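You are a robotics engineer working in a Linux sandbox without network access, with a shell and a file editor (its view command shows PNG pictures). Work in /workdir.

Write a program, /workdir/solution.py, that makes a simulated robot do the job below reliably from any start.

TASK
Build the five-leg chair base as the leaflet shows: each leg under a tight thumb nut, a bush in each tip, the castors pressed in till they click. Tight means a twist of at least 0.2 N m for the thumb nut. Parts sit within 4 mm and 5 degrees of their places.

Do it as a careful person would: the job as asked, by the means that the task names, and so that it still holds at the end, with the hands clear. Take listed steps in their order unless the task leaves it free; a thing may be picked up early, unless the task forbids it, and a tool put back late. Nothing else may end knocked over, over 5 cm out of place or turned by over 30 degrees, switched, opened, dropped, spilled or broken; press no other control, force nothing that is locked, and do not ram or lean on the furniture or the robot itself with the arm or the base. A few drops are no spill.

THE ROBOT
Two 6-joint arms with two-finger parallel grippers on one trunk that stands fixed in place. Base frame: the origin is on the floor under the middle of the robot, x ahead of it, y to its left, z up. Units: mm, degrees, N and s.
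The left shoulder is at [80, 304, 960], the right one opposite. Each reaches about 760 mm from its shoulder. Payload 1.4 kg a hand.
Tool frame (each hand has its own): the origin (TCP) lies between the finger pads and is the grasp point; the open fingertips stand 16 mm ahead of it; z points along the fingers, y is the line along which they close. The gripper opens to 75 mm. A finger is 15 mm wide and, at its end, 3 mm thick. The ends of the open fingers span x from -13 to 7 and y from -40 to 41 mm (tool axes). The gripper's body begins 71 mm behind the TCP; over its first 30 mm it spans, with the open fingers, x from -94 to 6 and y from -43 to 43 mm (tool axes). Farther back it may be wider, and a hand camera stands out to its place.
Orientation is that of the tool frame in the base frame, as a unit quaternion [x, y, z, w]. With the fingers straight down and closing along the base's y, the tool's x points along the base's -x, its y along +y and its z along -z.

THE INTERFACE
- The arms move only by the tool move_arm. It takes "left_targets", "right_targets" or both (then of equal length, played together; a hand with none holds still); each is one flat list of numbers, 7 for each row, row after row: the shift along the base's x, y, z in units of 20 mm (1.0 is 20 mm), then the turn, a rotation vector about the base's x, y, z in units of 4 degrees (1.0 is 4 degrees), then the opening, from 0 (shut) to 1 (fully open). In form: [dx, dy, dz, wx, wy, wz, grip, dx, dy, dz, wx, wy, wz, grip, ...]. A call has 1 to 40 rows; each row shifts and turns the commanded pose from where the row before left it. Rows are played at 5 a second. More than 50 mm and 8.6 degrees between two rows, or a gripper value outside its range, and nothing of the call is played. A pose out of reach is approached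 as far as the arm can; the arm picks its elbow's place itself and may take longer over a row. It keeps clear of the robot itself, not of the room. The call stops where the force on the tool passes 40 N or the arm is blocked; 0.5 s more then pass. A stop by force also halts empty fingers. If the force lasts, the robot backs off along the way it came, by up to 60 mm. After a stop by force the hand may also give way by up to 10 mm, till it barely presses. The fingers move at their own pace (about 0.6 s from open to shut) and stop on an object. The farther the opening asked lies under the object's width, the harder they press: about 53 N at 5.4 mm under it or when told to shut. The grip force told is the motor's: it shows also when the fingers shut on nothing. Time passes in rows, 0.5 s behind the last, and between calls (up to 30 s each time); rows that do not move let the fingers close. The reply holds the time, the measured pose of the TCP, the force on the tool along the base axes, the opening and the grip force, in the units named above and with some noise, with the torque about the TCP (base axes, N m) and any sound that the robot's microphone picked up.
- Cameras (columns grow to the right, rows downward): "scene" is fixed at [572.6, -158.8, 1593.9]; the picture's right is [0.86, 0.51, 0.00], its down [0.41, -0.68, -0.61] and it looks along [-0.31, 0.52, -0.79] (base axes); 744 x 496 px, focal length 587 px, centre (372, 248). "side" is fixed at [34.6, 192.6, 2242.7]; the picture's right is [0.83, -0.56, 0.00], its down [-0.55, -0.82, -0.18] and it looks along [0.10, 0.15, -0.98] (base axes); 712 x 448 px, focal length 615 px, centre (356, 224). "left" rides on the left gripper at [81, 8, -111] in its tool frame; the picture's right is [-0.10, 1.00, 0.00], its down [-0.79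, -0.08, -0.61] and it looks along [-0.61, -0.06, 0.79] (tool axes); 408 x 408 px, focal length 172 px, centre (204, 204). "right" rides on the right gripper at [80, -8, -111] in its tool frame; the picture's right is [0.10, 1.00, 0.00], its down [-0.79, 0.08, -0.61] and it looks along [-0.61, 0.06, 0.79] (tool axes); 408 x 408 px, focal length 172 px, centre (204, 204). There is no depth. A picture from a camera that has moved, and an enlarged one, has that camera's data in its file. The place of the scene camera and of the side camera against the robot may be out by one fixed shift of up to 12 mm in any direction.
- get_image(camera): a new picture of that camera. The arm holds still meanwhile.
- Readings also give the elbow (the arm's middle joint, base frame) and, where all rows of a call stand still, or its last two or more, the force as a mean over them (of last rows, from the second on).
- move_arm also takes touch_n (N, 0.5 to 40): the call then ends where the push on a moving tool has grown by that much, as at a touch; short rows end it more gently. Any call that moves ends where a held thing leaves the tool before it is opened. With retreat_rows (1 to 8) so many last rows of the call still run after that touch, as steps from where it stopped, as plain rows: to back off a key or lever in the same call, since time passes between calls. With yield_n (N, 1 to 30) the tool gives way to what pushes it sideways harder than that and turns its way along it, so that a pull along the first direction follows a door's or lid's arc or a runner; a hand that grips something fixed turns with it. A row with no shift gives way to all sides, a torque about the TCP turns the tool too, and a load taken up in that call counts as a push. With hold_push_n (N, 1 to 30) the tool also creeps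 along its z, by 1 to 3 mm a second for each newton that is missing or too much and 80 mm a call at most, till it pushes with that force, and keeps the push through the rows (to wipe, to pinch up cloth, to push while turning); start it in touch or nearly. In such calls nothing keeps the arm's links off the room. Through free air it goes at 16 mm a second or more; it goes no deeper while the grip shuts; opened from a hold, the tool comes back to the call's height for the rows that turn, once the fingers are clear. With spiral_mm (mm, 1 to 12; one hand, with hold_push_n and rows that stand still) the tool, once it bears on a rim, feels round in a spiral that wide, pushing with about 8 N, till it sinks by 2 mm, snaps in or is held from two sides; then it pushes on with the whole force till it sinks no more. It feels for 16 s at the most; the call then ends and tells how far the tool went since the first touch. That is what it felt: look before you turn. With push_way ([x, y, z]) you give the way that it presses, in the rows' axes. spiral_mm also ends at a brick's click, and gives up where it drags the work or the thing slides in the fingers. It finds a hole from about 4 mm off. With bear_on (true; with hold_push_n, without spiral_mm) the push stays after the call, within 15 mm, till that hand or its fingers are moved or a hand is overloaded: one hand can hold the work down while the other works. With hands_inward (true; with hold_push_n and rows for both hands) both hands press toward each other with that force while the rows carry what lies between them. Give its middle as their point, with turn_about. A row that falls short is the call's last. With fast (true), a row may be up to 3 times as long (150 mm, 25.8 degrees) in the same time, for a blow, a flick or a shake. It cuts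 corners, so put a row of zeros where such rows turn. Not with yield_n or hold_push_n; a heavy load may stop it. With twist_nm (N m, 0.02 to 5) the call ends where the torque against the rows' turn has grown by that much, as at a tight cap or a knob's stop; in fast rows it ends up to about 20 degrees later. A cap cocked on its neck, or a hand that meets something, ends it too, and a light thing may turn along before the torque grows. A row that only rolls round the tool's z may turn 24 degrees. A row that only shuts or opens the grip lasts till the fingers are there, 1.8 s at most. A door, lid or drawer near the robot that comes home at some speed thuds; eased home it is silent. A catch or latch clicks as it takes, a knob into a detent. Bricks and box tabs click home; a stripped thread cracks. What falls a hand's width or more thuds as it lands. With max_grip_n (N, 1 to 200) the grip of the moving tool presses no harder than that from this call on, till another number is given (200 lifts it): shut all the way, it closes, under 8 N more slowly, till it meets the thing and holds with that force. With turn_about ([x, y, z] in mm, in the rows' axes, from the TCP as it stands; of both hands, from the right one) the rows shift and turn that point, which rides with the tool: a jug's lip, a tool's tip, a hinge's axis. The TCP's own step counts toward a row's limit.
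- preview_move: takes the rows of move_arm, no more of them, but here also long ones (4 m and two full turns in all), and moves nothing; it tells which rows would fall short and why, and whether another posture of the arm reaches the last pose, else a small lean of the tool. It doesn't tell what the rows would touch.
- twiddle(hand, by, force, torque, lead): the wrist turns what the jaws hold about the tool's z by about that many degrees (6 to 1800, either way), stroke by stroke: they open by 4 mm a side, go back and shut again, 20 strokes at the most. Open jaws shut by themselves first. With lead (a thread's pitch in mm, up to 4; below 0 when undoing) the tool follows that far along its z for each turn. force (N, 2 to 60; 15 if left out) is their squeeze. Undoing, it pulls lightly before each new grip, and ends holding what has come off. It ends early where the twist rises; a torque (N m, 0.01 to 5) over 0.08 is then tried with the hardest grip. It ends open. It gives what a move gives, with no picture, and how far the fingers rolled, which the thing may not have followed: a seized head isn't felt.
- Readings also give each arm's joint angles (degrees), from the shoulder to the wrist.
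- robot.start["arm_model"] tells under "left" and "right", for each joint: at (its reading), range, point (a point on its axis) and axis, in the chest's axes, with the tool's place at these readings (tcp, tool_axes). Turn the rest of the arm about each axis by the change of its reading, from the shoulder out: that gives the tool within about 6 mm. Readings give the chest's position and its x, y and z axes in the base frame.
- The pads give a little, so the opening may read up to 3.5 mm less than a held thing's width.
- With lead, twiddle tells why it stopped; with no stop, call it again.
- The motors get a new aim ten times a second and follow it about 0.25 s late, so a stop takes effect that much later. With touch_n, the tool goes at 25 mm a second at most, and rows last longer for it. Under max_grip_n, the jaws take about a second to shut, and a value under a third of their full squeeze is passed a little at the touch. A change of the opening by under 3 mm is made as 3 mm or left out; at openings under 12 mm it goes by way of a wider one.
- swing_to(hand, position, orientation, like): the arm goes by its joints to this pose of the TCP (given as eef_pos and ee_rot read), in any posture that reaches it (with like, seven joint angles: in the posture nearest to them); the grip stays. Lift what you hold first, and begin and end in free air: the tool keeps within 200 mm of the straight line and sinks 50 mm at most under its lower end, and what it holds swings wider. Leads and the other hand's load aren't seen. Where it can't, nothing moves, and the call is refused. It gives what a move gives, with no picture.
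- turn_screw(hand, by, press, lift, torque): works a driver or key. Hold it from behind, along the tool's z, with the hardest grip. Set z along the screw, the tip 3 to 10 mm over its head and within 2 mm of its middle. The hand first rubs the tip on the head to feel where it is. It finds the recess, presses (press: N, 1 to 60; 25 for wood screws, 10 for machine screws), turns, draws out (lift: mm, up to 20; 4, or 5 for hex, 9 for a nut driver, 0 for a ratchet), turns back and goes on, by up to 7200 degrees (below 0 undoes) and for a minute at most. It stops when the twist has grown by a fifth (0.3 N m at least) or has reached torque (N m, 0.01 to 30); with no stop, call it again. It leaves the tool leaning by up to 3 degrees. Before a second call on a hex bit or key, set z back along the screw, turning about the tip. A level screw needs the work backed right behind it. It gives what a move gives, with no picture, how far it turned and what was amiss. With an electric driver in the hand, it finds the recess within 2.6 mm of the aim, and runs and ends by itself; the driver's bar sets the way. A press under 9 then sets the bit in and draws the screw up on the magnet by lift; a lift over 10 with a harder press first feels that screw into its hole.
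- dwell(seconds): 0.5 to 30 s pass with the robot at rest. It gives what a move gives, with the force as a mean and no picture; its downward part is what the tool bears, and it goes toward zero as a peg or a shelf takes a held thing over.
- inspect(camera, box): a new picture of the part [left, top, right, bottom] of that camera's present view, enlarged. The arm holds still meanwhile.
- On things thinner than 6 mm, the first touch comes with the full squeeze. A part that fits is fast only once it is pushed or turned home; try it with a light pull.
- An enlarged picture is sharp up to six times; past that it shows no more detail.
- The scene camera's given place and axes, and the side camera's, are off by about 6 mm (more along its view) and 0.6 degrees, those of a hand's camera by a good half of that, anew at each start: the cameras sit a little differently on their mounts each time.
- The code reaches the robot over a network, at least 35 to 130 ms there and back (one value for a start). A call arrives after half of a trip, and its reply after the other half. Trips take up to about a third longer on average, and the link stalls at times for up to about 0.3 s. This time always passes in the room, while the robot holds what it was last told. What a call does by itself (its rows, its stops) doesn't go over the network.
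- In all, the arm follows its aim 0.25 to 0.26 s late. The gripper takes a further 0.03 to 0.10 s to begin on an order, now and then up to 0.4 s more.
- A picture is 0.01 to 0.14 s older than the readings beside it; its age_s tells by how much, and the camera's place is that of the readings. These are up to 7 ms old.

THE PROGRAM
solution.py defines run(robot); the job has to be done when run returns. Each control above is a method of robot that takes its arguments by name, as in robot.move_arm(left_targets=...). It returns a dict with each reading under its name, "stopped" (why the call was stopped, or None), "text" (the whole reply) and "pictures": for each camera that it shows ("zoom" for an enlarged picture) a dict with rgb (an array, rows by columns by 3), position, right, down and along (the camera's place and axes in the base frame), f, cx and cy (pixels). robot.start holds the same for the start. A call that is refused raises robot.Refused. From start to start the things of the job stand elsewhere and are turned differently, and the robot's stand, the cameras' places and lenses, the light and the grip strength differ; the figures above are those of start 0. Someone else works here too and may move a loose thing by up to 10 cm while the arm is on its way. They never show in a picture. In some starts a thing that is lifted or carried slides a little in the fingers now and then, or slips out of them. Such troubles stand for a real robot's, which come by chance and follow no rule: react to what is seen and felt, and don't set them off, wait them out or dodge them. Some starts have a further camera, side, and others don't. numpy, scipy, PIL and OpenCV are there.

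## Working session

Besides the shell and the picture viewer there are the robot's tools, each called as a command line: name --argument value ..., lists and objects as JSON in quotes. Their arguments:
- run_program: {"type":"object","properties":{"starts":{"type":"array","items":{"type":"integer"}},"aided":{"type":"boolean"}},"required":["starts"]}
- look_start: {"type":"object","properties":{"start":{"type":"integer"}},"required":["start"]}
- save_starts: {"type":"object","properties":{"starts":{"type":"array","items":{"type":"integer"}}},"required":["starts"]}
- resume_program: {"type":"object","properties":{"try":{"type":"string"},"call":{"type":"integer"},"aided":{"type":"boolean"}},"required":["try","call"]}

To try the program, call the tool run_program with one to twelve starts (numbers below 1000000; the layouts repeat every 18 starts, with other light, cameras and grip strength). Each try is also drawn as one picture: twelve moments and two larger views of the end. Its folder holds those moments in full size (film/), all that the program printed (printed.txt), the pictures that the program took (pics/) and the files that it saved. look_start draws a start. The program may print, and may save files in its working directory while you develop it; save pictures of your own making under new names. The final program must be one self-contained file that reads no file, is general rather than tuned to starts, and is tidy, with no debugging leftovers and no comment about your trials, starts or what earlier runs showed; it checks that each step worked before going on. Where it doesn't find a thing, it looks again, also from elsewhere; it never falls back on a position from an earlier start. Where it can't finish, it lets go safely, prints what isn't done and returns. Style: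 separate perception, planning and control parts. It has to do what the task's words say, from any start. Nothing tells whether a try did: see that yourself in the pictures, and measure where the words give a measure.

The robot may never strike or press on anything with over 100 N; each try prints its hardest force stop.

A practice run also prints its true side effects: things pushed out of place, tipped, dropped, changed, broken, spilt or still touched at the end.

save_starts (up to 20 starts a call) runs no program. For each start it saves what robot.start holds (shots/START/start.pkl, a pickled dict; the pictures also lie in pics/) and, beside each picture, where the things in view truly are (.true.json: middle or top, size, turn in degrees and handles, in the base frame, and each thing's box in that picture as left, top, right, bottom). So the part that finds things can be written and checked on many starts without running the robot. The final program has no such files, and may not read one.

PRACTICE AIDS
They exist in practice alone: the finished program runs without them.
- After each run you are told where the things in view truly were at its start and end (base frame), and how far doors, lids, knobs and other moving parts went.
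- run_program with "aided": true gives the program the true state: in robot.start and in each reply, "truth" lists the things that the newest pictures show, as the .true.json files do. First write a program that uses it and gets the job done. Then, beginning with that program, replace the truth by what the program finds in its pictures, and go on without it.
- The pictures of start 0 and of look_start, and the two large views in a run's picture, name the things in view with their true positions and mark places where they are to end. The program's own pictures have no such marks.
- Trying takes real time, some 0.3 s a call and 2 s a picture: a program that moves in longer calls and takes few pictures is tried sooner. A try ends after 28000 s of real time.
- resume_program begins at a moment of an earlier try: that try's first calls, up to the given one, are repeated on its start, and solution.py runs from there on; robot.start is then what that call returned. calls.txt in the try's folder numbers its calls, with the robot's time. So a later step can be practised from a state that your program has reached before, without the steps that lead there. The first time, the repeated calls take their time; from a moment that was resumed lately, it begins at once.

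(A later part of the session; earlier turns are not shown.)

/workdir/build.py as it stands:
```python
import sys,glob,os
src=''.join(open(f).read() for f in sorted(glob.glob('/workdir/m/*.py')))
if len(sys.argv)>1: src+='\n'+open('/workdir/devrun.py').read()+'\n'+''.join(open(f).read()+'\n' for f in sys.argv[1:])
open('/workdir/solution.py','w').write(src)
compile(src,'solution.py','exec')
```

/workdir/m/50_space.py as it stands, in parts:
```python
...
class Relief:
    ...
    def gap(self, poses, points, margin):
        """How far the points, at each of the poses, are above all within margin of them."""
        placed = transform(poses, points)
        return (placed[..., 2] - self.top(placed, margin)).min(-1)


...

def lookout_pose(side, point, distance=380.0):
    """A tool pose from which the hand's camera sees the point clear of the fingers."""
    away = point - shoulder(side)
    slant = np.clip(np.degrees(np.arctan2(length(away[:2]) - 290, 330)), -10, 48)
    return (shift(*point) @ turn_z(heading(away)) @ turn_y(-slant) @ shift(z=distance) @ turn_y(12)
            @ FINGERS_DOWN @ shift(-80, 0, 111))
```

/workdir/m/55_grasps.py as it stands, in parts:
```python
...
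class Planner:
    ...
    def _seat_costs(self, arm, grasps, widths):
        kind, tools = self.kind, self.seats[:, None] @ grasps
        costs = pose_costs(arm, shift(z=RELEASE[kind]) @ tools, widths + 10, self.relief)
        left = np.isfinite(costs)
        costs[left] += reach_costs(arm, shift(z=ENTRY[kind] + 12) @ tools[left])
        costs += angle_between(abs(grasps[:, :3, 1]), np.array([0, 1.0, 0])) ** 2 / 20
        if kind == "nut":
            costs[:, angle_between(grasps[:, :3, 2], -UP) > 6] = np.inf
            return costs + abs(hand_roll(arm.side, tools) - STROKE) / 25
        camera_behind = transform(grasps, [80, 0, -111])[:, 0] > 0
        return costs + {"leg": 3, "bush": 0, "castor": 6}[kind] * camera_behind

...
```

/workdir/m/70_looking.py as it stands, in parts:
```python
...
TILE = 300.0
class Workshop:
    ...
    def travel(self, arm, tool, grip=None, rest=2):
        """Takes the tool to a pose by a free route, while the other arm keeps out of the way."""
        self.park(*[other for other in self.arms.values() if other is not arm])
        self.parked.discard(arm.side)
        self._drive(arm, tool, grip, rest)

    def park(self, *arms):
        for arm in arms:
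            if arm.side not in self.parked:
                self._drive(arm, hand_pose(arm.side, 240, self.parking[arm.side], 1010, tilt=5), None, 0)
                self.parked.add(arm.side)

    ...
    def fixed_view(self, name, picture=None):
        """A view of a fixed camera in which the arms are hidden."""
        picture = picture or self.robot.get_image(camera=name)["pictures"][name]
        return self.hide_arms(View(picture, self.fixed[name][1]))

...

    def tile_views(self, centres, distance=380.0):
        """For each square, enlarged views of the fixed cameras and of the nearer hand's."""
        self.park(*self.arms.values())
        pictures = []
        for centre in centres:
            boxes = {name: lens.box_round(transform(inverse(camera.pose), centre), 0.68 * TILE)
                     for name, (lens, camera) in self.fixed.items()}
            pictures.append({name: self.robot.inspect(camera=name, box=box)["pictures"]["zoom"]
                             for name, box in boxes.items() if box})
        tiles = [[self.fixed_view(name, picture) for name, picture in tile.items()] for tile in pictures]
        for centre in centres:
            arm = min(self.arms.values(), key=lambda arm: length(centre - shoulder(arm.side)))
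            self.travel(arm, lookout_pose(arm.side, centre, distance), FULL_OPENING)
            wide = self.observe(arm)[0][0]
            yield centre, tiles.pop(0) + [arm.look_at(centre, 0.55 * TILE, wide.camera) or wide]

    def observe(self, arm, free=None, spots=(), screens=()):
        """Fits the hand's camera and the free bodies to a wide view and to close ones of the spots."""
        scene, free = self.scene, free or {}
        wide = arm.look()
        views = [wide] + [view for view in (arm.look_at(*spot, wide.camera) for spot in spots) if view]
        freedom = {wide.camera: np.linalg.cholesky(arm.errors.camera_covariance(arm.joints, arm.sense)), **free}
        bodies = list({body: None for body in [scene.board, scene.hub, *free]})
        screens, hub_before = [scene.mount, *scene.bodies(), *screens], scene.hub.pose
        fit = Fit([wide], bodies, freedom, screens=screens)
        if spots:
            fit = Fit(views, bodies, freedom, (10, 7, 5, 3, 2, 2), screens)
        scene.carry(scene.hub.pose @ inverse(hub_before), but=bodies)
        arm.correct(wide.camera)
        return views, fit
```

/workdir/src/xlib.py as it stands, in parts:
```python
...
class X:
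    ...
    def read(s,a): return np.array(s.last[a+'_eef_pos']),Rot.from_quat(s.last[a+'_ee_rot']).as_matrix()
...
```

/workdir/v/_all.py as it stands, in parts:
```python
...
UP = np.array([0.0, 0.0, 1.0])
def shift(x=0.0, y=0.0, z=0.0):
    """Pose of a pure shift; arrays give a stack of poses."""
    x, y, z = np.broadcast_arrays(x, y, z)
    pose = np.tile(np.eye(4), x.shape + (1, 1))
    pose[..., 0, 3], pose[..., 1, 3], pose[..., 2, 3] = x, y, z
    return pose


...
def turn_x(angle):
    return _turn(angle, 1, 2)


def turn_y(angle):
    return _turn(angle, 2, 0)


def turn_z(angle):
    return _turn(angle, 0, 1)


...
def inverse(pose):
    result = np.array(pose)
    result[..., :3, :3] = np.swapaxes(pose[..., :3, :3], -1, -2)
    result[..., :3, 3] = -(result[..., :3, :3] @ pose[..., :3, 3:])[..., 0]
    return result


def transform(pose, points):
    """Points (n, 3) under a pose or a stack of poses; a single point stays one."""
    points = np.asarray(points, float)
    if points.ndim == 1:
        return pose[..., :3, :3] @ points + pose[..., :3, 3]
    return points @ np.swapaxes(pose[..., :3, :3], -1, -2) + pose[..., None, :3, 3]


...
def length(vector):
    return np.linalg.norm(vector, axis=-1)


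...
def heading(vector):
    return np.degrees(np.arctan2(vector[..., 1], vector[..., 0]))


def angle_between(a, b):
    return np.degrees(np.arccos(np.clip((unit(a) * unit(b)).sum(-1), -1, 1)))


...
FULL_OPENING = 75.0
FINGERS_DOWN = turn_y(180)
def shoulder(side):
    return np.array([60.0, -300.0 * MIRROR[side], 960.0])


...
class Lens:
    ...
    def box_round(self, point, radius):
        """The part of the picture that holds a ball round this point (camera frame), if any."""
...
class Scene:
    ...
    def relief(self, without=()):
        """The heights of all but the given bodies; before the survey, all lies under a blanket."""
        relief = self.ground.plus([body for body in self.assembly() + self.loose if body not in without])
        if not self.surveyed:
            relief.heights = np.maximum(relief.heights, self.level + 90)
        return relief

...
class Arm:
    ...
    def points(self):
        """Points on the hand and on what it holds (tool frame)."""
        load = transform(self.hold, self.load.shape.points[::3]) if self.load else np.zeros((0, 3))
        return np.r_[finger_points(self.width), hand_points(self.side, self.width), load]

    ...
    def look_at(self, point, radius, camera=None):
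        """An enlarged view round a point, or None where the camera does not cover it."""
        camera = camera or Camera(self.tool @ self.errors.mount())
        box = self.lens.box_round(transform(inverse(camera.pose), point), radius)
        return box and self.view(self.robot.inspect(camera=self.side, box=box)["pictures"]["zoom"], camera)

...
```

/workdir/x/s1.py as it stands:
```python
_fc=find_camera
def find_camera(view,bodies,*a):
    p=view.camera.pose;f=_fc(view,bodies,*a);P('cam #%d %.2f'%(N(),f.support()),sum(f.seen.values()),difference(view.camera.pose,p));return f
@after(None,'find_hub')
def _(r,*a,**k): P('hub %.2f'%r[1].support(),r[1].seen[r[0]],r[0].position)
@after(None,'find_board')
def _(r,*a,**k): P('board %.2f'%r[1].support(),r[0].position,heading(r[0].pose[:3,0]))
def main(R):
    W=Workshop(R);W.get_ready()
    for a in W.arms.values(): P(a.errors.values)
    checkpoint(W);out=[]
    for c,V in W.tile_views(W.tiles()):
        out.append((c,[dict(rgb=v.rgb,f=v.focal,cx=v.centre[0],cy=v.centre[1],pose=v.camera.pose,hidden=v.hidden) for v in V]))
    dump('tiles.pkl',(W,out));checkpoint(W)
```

```bash
cd /workdir && python - <<'E'
p='m/50_space.py';s=open(p).read()
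a=s.index('def lookout_pose(')
s=s[:a]+'''def lookout_pose(side, point, distance, aside):
    """A tool pose from which the hand's camera sees the point clear of the fingers, at an angle aside."""
    away = point - shoulder(side)
    slant = np.clip(np.degrees(np.arctan2(length(away[:2]) - 290, 330)), -10, 48)
    return (shift(*point) @ turn_z(heading(away)) @ turn_y(-slant) @ turn_x(aside) @ shift(z=distance)
            @ turn_y(12) @ FINGERS_DOWN @ shift(-80, 0, 111))
'''
open(p,'w').write(s)
p='m/70_looking.py';s=open(p).read()
a=s.index('    def tile_views(');b=s.index('    def observe(')
s=s[:a]+'''    def tile_views(self, centres, distance):
        """For each square, enlarged views of the fixed cameras and two of the nearer hand's."""
        self.park(*self.arms.values())
        tiles = []
        for centre in centres:
            boxes = {name: lens.box_round(transform(inverse(camera.pose), centre), 0.68 * TILE)
                     for name, (lens, camera) in self.fixed.items()}
            tiles.append([self.fixed_view(name, self.robot.inspect(camera=name, box=box)["pictures"]["zoom"])
                          for name, box in boxes.items() if box])
        for centre in centres:
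            arm, views = min(self.arms.values(), key=lambda arm: length(centre - shoulder(arm.side))), tiles.pop(0)
            for aside in (-17, 17):
                tool = lookout_pose(arm.side, centre, distance, aside)
                if self.scene.relief().gap(tool, arm.points(), 25) > 20:
                    self.travel(arm, tool, FULL_OPENING)
                    wide = self.observe(arm)[0][0]
                    views.append(arm.look_at(centre, 0.55 * TILE, wide.camera) or wide)
            yield centre, views

'''+s[b:]
open(p,'w').write(s)
p='m/55_grasps.py';s=open(p).read()
s=s.replace('''        costs += angle_between(abs(grasps[:, :3, 1]), np.array([0, 1.0, 0])) ** 2 / 20
''','''        costs += angle_between(abs(grasps[:, :3, 1]), np.array([0, 1.0, 0])) ** 2 / 20
        costs += (angle_between(grasps[:, :3, 2], -UP) / (12 if kind == "castor" else 16)) ** 2
''')
open(p,'w').write(s)
E
sed -i 's/W.tile_views(W.tiles())/W.tile_views(W.tiles(),380.)/' x/s1.py; python build.py x/s1.py
```

```text
(no output)
```

run_program --starts '[18,19,20,21,22,23,24,25,26]' --aided true

```text
start 18: the program ran to its end; ended at 140 s after 98 calls; force stops 0; side effects: none; picture: runs/028_start18/film.png
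truly, at the start (base frame, mm): base hub middle [241.0, 523.0, 779.0], turned -45.0 degrees; base leg middle [-105.0, 664.0, 760.0], turned -45.0 degrees; castor bush middle [343.0, 187.0, 760.0], turned -45.0 degrees; base leg middle [-74.0, 743.0, 760.0], turned -40.0 degrees; castor bush middle [467.0, 316.0, 760.0], turned -121.0 degrees; base leg middle [-15.0, 755.0, 760.0], turned -45.0 degrees; castor bush middle [441.0, 258.0, 760.0], turned -156.0 degrees; base leg middle [30.0, 800.0, 760.0], turned -45.0 degrees; castor bush middle [555.0, 477.0, 760.0], turned 115.0 degrees; base leg middle [76.0, 845.0, 760.0], turned -45.0 degrees; castor bush middle [462.0, 378.0, 760.0], turned 104.0 degrees; thumb nut middle [301.0, 230.0, 757.0], turned -45.0 degrees; braked castor middle [383.0, 83.0, 773.0], turned 125.0 degrees; thumb nut middle [354.0, 283.0, 757.0], turned -45.0 degrees; braked castor middle [457.0, 202.0, 788.0], turned 45.0 degrees; thumb nut middle [408.0, 337.0, 757.0], turned -45.0 degrees
truly, at the end (base frame, mm): base hub middle [241.0, 523.0, 779.0], turned -45.0 degrees; base leg middle [-105.0, 664.0, 760.0], turned -45.0 degrees; castor bush middle [343.0, 187.0, 760.0], turned -45.0 degrees; base leg middle [-74.0, 743.0, 760.0], turned -40.0 degrees; castor bush middle [467.0, 316.0, 760.0], turned -121.0 degrees; base leg middle [-15.0, 755.0, 760.0], turned -45.0 degrees; castor bush middle [441.0, 258.0, 760.0], turned -156.0 degrees; base leg middle [30.0, 800.0, 760.0], turned -45.0 degrees; castor bush middle [555.0, 477.0, 760.0], turned 115.0 degrees; base leg middle [76.0, 845.0, 760.0], turned -45.0 degrees; castor bush middle [462.0, 378.0, 760.0], turned 104.0 degrees; thumb nut middle [301.0, 230.0, 757.0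], turned -45.0 degrees; braked castor middle [383.0, 83.0, 773.0], turned 125.0 degrees; thumb nut middle [354.0, 283.0, 757.0], turned -45.0 degrees; braked castor middle [457.0, 202.0, 788.0], turned 45.0 degrees; thumb nut middle [408.0, 337.0, 757.0], turned -45.0 degrees

start 19: the program ran to its end; ended at 159 s after 106 calls; force stops 0; side effects: none; picture: runs/028_start19/film.png
truly, at the start (base frame, mm): base hub middle [490.0, 200.0, 779.0], turned -90.0 degrees; base leg middle [345.0, 544.0, 760.0], turned -90.0 degrees; castor bush middle [294.0, -105.0, 760.0], turned -20.0 degrees; base leg middle [405.0, 527.0, 760.0], turned 91.0 degrees; castor bush middle [468.0, -72.0, 760.0], turned -31.0 degrees; base leg middle [473.0, 544.0, 760.0], turned -90.0 degrees; castor bush middle [357.0, -100.0, 760.0], turned -84.0 degrees; base leg middle [537.0, 544.0, 760.0], turned -90.0 degrees; castor bush middle [710.0, -40.0, 750.0], turned -120.0 degrees; base leg middle [601.0, 544.0, 760.0], turned -90.0 degrees; castor bush middle [633.0, -75.0, 760.0], turned -15.0 degrees; thumb nut middle [325.0, -50.0, 757.0], turned -90.0 degrees; braked castor middle [337.0, -162.0, 783.0], turned -85.0 degrees; thumb nut middle [413.0, -45.0, 757.0], turned -100.0 degrees; braked castor middle [416.0, -180.0, 788.0], turned 0.0 degrees; thumb nut middle [488.0, -131.0, 757.0], turned -124.0 degrees
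truly, at the end (base frame, mm): base hub middle [490.0, 200.0, 779.0], turned -90.0 degrees; base leg middle [345.0, 544.0, 760.0], turned -90.0 degrees; castor bush middle [294.0, -105.0, 760.0], turned -20.0 degrees; base leg middle [405.0, 527.0, 760.0], turned 91.0 degrees; castor bush middle [468.0, -72.0, 760.0], turned -31.0 degrees; base leg middle [473.0, 544.0, 760.0], turned -90.0 degrees; castor bush middle [357.0, -100.0, 760.0], turned -84.0 degrees; base leg middle [537.0, 544.0, 760.0], turned -90.0 degrees; castor bush middle [710.0, -40.0, 750.0], turned -120.0 degrees; base leg middle [601.0, 544.0, 760.0], turned -90.0 degrees; castor bush middle [633.0, -75.0, 760.0], turned -15.0 degrees; thumb nut middle [325.0, -50.0, 757.0], turned -90.0 degrees; braked castor middle [337.0, -162.0, 783.0], turned -85.0 degrees; thumb nut middle [413.0, -45.0, 757.0], turned -100.0 degrees; braked castor middle [416.0, -180.0, 788.0], turned 0.0 degrees; thumb nut middle [488.0, -131.0, 757.0], turned -124.0 degrees

start 20: the program ran to its end; ended at 166 s after 107 calls; force stops 0; side effects: none; picture: runs/028_start20/film.png
truly, at the start (base frame, mm): base hub middle [490.0, 200.0, 779.0], turned -90.0 degrees; base leg middle [345.0, 544.0, 760.0], turned -90.0 degrees; castor bush middle [303.0, -97.0, 760.0], turned -64.0 degrees; base leg middle [409.0, 544.0, 760.0], turned -90.0 degrees; castor bush middle [442.0, -122.0, 760.0], turned 122.0 degrees; base leg middle [473.0, 544.0, 760.0], turned -90.0 degrees; castor bush middle [483.0, -99.0, 760.0], turned -1.0 degrees; base leg middle [537.0, 544.0, 760.0], turned -90.0 degrees; castor bush middle [721.0, -126.0, 751.0], turned -5.0 degrees; base leg middle [619.0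, 524.0, 760.0], turned -79.0 degrees; castor bush middle [659.0, -113.0, 760.0], turned 157.0 degrees; thumb nut middle [343.0, -41.0, 757.0], turned 128.0 degrees; braked castor middle [263.0, -369.0, 762.0], turned 173.0 degrees; thumb nut middle [408.0, -38.0, 757.0], turned -60.0 degrees; braked castor middle [416.0, -180.0, 788.0], turned 0.0 degrees; thumb nut middle [502.0, -26.0, 757.0], turned -1.0 degrees
truly, at the end (base frame, mm): base hub middle [490.0, 200.0, 779.0], turned -90.0 degrees; base leg middle [345.0, 544.0, 760.0], turned -90.0 degrees; castor bush middle [303.0, -97.0, 760.0], turned -64.0 degrees; base leg middle [409.0, 544.0, 760.0], turned -90.0 degrees; castor bush middle [442.0, -122.0, 760.0], turned 122.0 degrees; base leg middle [473.0, 544.0, 760.0], turned -90.0 degrees; castor bush middle [483.0, -99.0, 760.0], turned -1.0 degrees; base leg middle [537.0, 544.0, 760.0], turned -90.0 degrees; castor bush middle [721.0, -126.0, 751.0], turned -5.0 degrees; base leg middle [619.0, 524.0, 760.0], turned -79.0 degrees; castor bush middle [659.0, -113.0, 760.0], turned 157.0 degrees; thumb nut middle [343.0, -41.0, 757.0], turned 128.0 degrees; braked castor middle [263.0, -369.0, 762.0], turned 173.0 degrees; thumb nut middle [408.0, -38.0, 757.0], turned -60.0 degrees; braked castor middle [416.0, -180.0, 788.0], turned 0.0 degrees; thumb nut middle [502.0, -26.0, 757.0], turned -1.0 degrees

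start 21: the program ran to its end; ended at 170 s after 107 calls; force stops 0; side effects: none; picture: runs/028_start21/film.png
truly, at the start (base frame, mm): base hub middle [490.0, 200.0, 779.0], turned -90.0 degrees; base leg middle [345.0, 544.0, 760.0], turned -90.0 degrees; castor bush middle [325.0, -110.0, 760.0], turned -90.0 degrees; base leg middle [409.0, 544.0, 760.0], turned -90.0 degrees; castor bush middle [401.0, -110.0, 760.0], turned -90.0 degrees; base leg middle [473.0, 544.0, 760.0], turned -90.0 degrees; castor bush middle [465.0, -94.0, 760.0], turned 167.0 degrees; base leg middle [537.0, 544.0, 760.0], turned -90.0 degrees; castor bush middle [672.0, -89.0, 760.0], turned 146.0 degrees; base leg middle [601.0, 544.0, 760.0], turned -90.0 degrees; castor bush middle [756.0, -71.0, 751.0], turned -50.0 degrees; thumb nut middle [345.0, -52.0, 757.0], turned 162.0 degrees; braked castor middle [364.0, -258.0, 765.0], turned 160.0 degrees; thumb nut middle [403.0, -30.0, 757.0], turned 166.0 degrees; braked castor middle [416.0, -180.0, 788.0], turned 0.0 degrees; thumb nut middle [477.0, -50.0, 757.0], turned -90.0 degrees
truly, at the end (base frame, mm): base hub middle [490.0, 200.0, 779.0], turned -90.0 degrees; base leg middle [345.0, 544.0, 760.0], turned -90.0 degrees; castor bush middle [325.0, -110.0, 760.0], turned -90.0 degrees; base leg middle [409.0, 544.0, 760.0], turned -90.0 degrees; castor bush middle [401.0, -110.0, 760.0], turned -90.0 degrees; base leg middle [473.0, 544.0, 760.0], turned -90.0 degrees; castor bush middle [465.0, -94.0, 760.0], turned 167.0 degrees; base leg middle [537.0, 544.0, 760.0], turned -90.0 degrees; castor bush middle [672.0, -89.0, 760.0], turned 146.0 degrees; base leg middle [601.0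, 544.0, 760.0], turned -90.0 degrees; castor bush middle [756.0, -71.0, 751.0], turned -50.0 degrees; thumb nut middle [345.0, -52.0, 757.0], turned 162.0 degrees; braked castor middle [364.0, -258.0, 765.0], turned 160.0 degrees; thumb nut middle [403.0, -30.0, 757.0], turned 166.0 degrees; braked castor middle [416.0, -180.0, 788.0], turned 0.0 degrees; thumb nut middle [477.0, -50.0, 757.0], turned -90.0 degrees

start 22: the program ran to its end; ended at 165 s after 105 calls; force stops 0; side effects: none; picture: runs/028_start22/film.png
truly, at the start (base frame, mm): base hub middle [490.0, 200.0, 779.0], turned -90.0 degrees; base leg middle [345.0, 544.0, 760.0], turned -90.0 degrees; castor bush middle [325.0, -110.0, 760.0], turned -90.0 degrees; base leg middle [409.0, 544.0, 760.0], turned -90.0 degrees; castor bush middle [374.0, -96.0, 760.0], turned 12.0 degrees; base leg middle [473.0, 544.0, 760.0], turned -90.0 degrees; castor bush middle [483.0, -130.0, 760.0], turned -59.0 degrees; base leg middle [537.0, 544.0, 760.0], turned -90.0 degrees; castor bush middle [548.0, -25.0, 760.0], turned 98.0 degrees; base leg middle [601.0, 544.0, 760.0], turned -90.0 degrees; castor bush middle [636.0, -29.0, 760.0], turned 71.0 degrees; thumb nut middle [325.0, -50.0, 757.0], turned -90.0 degrees; braked castor middle [340.0, -180.0, 788.0], turned 0.0 degrees; thumb nut middle [379.0, -38.0, 757.0], turned 83.0 degrees; braked castor middle [447.0, -213.0, 777.0], turned 40.0 degrees; thumb nut middle [477.0, -50.0, 757.0], turned -90.0 degrees
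truly, at the end (base frame, mm): base hub middle [490.0, 200.0, 779.0], turned -90.0 degrees; base leg middle [345.0, 544.0, 760.0], turned -90.0 degrees; castor bush middle [325.0, -110.0, 760.0], turned -90.0 degrees; base leg middle [409.0, 544.0, 760.0], turned -90.0 degrees; castor bush middle [374.0, -96.0, 760.0], turned 12.0 degrees; base leg middle [473.0, 544.0, 760.0], turned -90.0 degrees; castor bush middle [483.0, -130.0, 760.0], turned -59.0 degrees; base leg middle [537.0, 544.0, 760.0], turned -90.0 degrees; castor bush middle [548.0, -25.0, 760.0], turned 98.0 degrees; base leg middle [601.0, 544.0, 760.0], turned -90.0 degrees; castor bush middle [636.0, -29.0, 760.0], turned 71.0 degrees; thumb nut middle [325.0, -50.0, 757.0], turned -90.0 degrees; braked castor middle [340.0, -180.0, 788.0], turned 0.0 degrees; thumb nut middle [379.0, -38.0, 757.0], turned 83.0 degrees; braked castor middle [447.0, -213.0, 777.0], turned 40.0 degrees; thumb nut middle [477.0, -50.0, 757.0], turned -90.0 degrees

start 23: the program ran to its end; ended at 158 s after 105 calls; force stops 0; side effects: none; picture: runs/028_start23/film.png
truly, at the start (base frame, mm): base hub middle [490.0, 200.0, 779.0], turned -90.0 degrees; base leg middle [345.0, 544.0, 760.0], turned -90.0 degrees; castor bush middle [336.0, -27.0, 760.0], turned -3.0 degrees; base leg middle [409.0, 544.0, 760.0], turned -90.0 degrees; castor bush middle [360.0, -147.0, 760.0], turned 40.0 degrees; base leg middle [473.0, 544.0, 760.0], turned -90.0 degrees; castor bush middle [747.0, -195.0, 751.0], turned 67.0 degrees; base leg middle [537.0, 544.0, 760.0], turned -90.0 degrees; castor bush middle [536.0, -137.0, 760.0], turned 71.0 degrees; base leg middle [618.0, 499.0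, 760.0], turned -94.0 degrees; castor bush middle [583.0, -44.0, 760.0], turned -148.0 degrees; thumb nut middle [293.0, -61.0, 757.0], turned -94.0 degrees; braked castor middle [433.0, -319.0, 762.0], turned -131.0 degrees; thumb nut middle [401.0, -50.0, 757.0], turned -90.0 degrees; braked castor middle [416.0, -180.0, 788.0], turned 0.0 degrees; thumb nut middle [477.0, -50.0, 757.0], turned -90.0 degrees
truly, at the end (base frame, mm): base hub middle [490.0, 200.0, 779.0], turned -90.0 degrees; base leg middle [345.0, 544.0, 760.0], turned -90.0 degrees; castor bush middle [336.0, -27.0, 760.0], turned -3.0 degrees; base leg middle [409.0, 544.0, 760.0], turned -90.0 degrees; castor bush middle [360.0, -147.0, 760.0], turned 40.0 degrees; base leg middle [473.0, 544.0, 760.0], turned -90.0 degrees; castor bush middle [747.0, -195.0, 751.0], turned 67.0 degrees; base leg middle [537.0, 544.0, 760.0], turned -90.0 degrees; castor bush middle [536.0, -137.0, 760.0], turned 71.0 degrees; base leg middle [618.0, 499.0, 760.0], turned -94.0 degrees; castor bush middle [583.0, -44.0, 760.0], turned -148.0 degrees; thumb nut middle [293.0, -61.0, 757.0], turned -94.0 degrees; braked castor middle [433.0, -319.0, 762.0], turned -131.0 degrees; thumb nut middle [401.0, -50.0, 757.0], turned -90.0 degrees; braked castor middle [416.0, -180.0, 788.0], turned 0.0 degrees; thumb nut middle [477.0, -50.0, 757.0], turned -90.0 degrees

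start 24: the program ran to its end; ended at 162 s after 108 calls; force stops 0; side effects: none; picture: runs/028_start24/film.png
truly, at the start (base frame, mm): base hub middle [490.0, 250.0, 779.0], turned -90.0 degrees; base leg middle [345.0, 594.0, 760.0], turned -90.0 degrees; castor bush middle [325.0, -60.0, 760.0], turned -90.0 degrees; base leg middle [409.0, 594.0, 760.0], turned -90.0 degrees; castor bush middle [660.0, -149.0, 760.0], turned 172.0 degrees; base leg middle [473.0, 594.0, 760.0], turned -90.0 degrees; castor bush middle [429.0, -74.0, 760.0], turned 45.0 degrees; base leg middle [537.0, 594.0, 760.0], turned -90.0 degrees; castor bush middle [553.0, -60.0, 760.0], turned -90.0 degrees; base leg middle [601.0, 594.0, 760.0], turned -90.0 degrees; castor bush middle [511.0, -72.0, 760.0], turned -23.0 degrees; thumb nut middle [325.0, 0.0, 757.0], turned -90.0 degrees; braked castor middle [296.0, -175.0, 773.0], turned 5.0 degrees; thumb nut middle [411.0, 16.0, 757.0], turned -17.0 degrees; braked castor middle [416.0, -130.0, 788.0], turned 0.0 degrees; thumb nut middle [462.0, 4.0, 757.0], turned 40.0 degrees
truly, at the end (base frame, mm): base hub middle [490.0, 250.0, 779.0], turned -90.0 degrees; base leg middle [345.0, 594.0, 760.0], turned -90.0 degrees; castor bush middle [325.0, -60.0, 760.0], turned -90.0 degrees; base leg middle [409.0, 594.0, 760.0], turned -90.0 degrees; castor bush middle [660.0, -149.0, 760.0], turned 172.0 degrees; base leg middle [473.0, 594.0, 760.0], turned -90.0 degrees; castor bush middle [429.0, -74.0, 760.0], turned 45.0 degrees; base leg middle [537.0, 594.0, 760.0], turned -90.0 degrees; castor bush middle [553.0, -60.0, 760.0], turned -90.0 degrees; base leg middle [601.0, 594.0,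 760.0], turned -90.0 degrees; castor bush middle [511.0, -72.0, 760.0], turned -23.0 degrees; thumb nut middle [325.0, 0.0, 757.0], turned -90.0 degrees; braked castor middle [296.0, -175.0, 773.0], turned 5.0 degrees; thumb nut middle [411.0, 16.0, 757.0], turned -17.0 degrees; braked castor middle [416.0, -130.0, 788.0], turned 0.0 degrees; thumb nut middle [462.0, 4.0, 757.0], turned 40.0 degrees

start 25: the program ran to its end; ended at 165 s after 108 calls; force stops 0; side effects: none; picture: runs/028_start25/film.png
truly, at the start (base frame, mm): base hub middle [490.0, 250.0, 779.0], turned -90.0 degrees; base leg middle [345.0, 594.0, 760.0], turned -90.0 degrees; castor bush middle [340.0, -55.0, 760.0], turned -65.0 degrees; base leg middle [409.0, 594.0, 760.0], turned -90.0 degrees; castor bush middle [401.0, -60.0, 760.0], turned -90.0 degrees; base leg middle [473.0, 594.0, 760.0], turned -90.0 degrees; castor bush middle [451.0, -75.0, 760.0], turned 129.0 degrees; base leg middle [537.0, 594.0, 760.0], turned -90.0 degrees; castor bush middle [568.0, -22.0, 760.0], turned -6.0 degrees; base leg middle [601.0, 594.0, 760.0], turned -90.0 degrees; castor bush middle [745.0, -28.0, 751.0], turned 8.0 degrees; thumb nut middle [325.0, 0.0, 757.0], turned -90.0 degrees; braked castor middle [326.0, -199.0, 772.0], turned 139.0 degrees; thumb nut middle [408.0, -15.0, 757.0], turned 179.0 degrees; braked castor middle [416.0, -130.0, 788.0], turned 0.0 degrees; thumb nut middle [490.0, -16.0, 757.0], turned -132.0 degrees
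truly, at the end (base frame, mm): base hub middle [490.0, 250.0, 779.0], turned -90.0 degrees; base leg middle [345.0, 594.0, 760.0], turned -90.0 degrees; castor bush middle [340.0, -55.0, 760.0], turned -65.0 degrees; base leg middle [409.0, 594.0, 760.0], turned -90.0 degrees; castor bush middle [401.0, -60.0, 760.0], turned -90.0 degrees; base leg middle [473.0, 594.0, 760.0], turned -90.0 degrees; castor bush middle [451.0, -75.0, 760.0], turned 129.0 degrees; base leg middle [537.0, 594.0, 760.0], turned -90.0 degrees; castor bush middle [568.0, -22.0, 760.0], turned -6.0 degrees; base leg middle [601.0, 594.0, 760.0], turned -90.0 degrees; castor bush middle [745.0, -28.0, 751.0], turned 8.0 degrees; thumb nut middle [325.0, 0.0, 757.0], turned -90.0 degrees; braked castor middle [326.0, -199.0, 772.0], turned 139.0 degrees; thumb nut middle [408.0, -15.0, 757.0], turned 179.0 degrees; braked castor middle [416.0, -130.0, 788.0], turned 0.0 degrees; thumb nut middle [490.0, -16.0, 757.0], turned -132.0 degrees

start 26: the program ran to its end; ended at 166 s after 108 calls; force stops 0; side effects: none; picture: runs/028_start26/film.png
truly, at the start (base frame, mm): base hub middle [490.0, 200.0, 779.0], turned -90.0 degrees; base leg middle [408.0, 427.0, 760.0], turned -1.0 degrees; castor bush middle [306.0, -81.0, 760.0], turned -18.0 degrees; base leg middle [349.0, 530.0, 760.0], turned 40.0 degrees; castor bush middle [367.0, -85.0, 760.0], turned 49.0 degrees; base leg middle [473.0, 544.0, 760.0], turned -90.0 degrees; castor bush middle [477.0, -109.0, 760.0], turned -99.0 degrees; base leg middle [537.0, 544.0, 760.0], turned -90.0 degrees; castor bush middle [719.0, -149.0, 750.0], turned -73.0 degrees; base leg middle [618.0, 568.0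, 760.0], turned 78.0 degrees; castor bush middle [684.0, -40.0, 760.0], turned 95.0 degrees; thumb nut middle [294.0, -38.0, 757.0], turned 144.0 degrees; braked castor middle [270.0, -132.0, 760.0], turned 86.0 degrees; thumb nut middle [426.0, -40.0, 757.0], turned -52.0 degrees; braked castor middle [414.0, -178.0, 788.0], turned 10.0 degrees; thumb nut middle [489.0, -42.0, 757.0], turned 14.0 degrees
truly, at the end (base frame, mm): base hub middle [490.0, 200.0, 779.0], turned -90.0 degrees; base leg middle [408.0, 427.0, 760.0], turned -1.0 degrees; castor bush middle [306.0, -81.0, 760.0], turned -18.0 degrees; base leg middle [349.0, 530.0, 760.0], turned 40.0 degrees; castor bush middle [367.0, -85.0, 760.0], turned 49.0 degrees; base leg middle [473.0, 544.0, 760.0], turned -90.0 degrees; castor bush middle [477.0, -109.0, 760.0], turned -99.0 degrees; base leg middle [537.0, 544.0, 760.0], turned -90.0 degrees; castor bush middle [719.0, -149.0, 750.0], turned -73.0 degrees; base leg middle [618.0, 568.0, 760.0], turned 78.0 degrees; castor bush middle [684.0, -40.0, 760.0], turned 95.0 degrees; thumb nut middle [294.0, -38.0, 757.0], turned 144.0 degrees; braked castor middle [270.0, -132.0, 760.0], turned 86.0 degrees; thumb nut middle [426.0, -40.0, 757.0], turned -52.0 degrees; braked castor middle [414.0, -178.0, 788.0], turned 10.0 degrees; thumb nut middle [489.0, -42.0, 757.0], turned 14.0 degrees
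```

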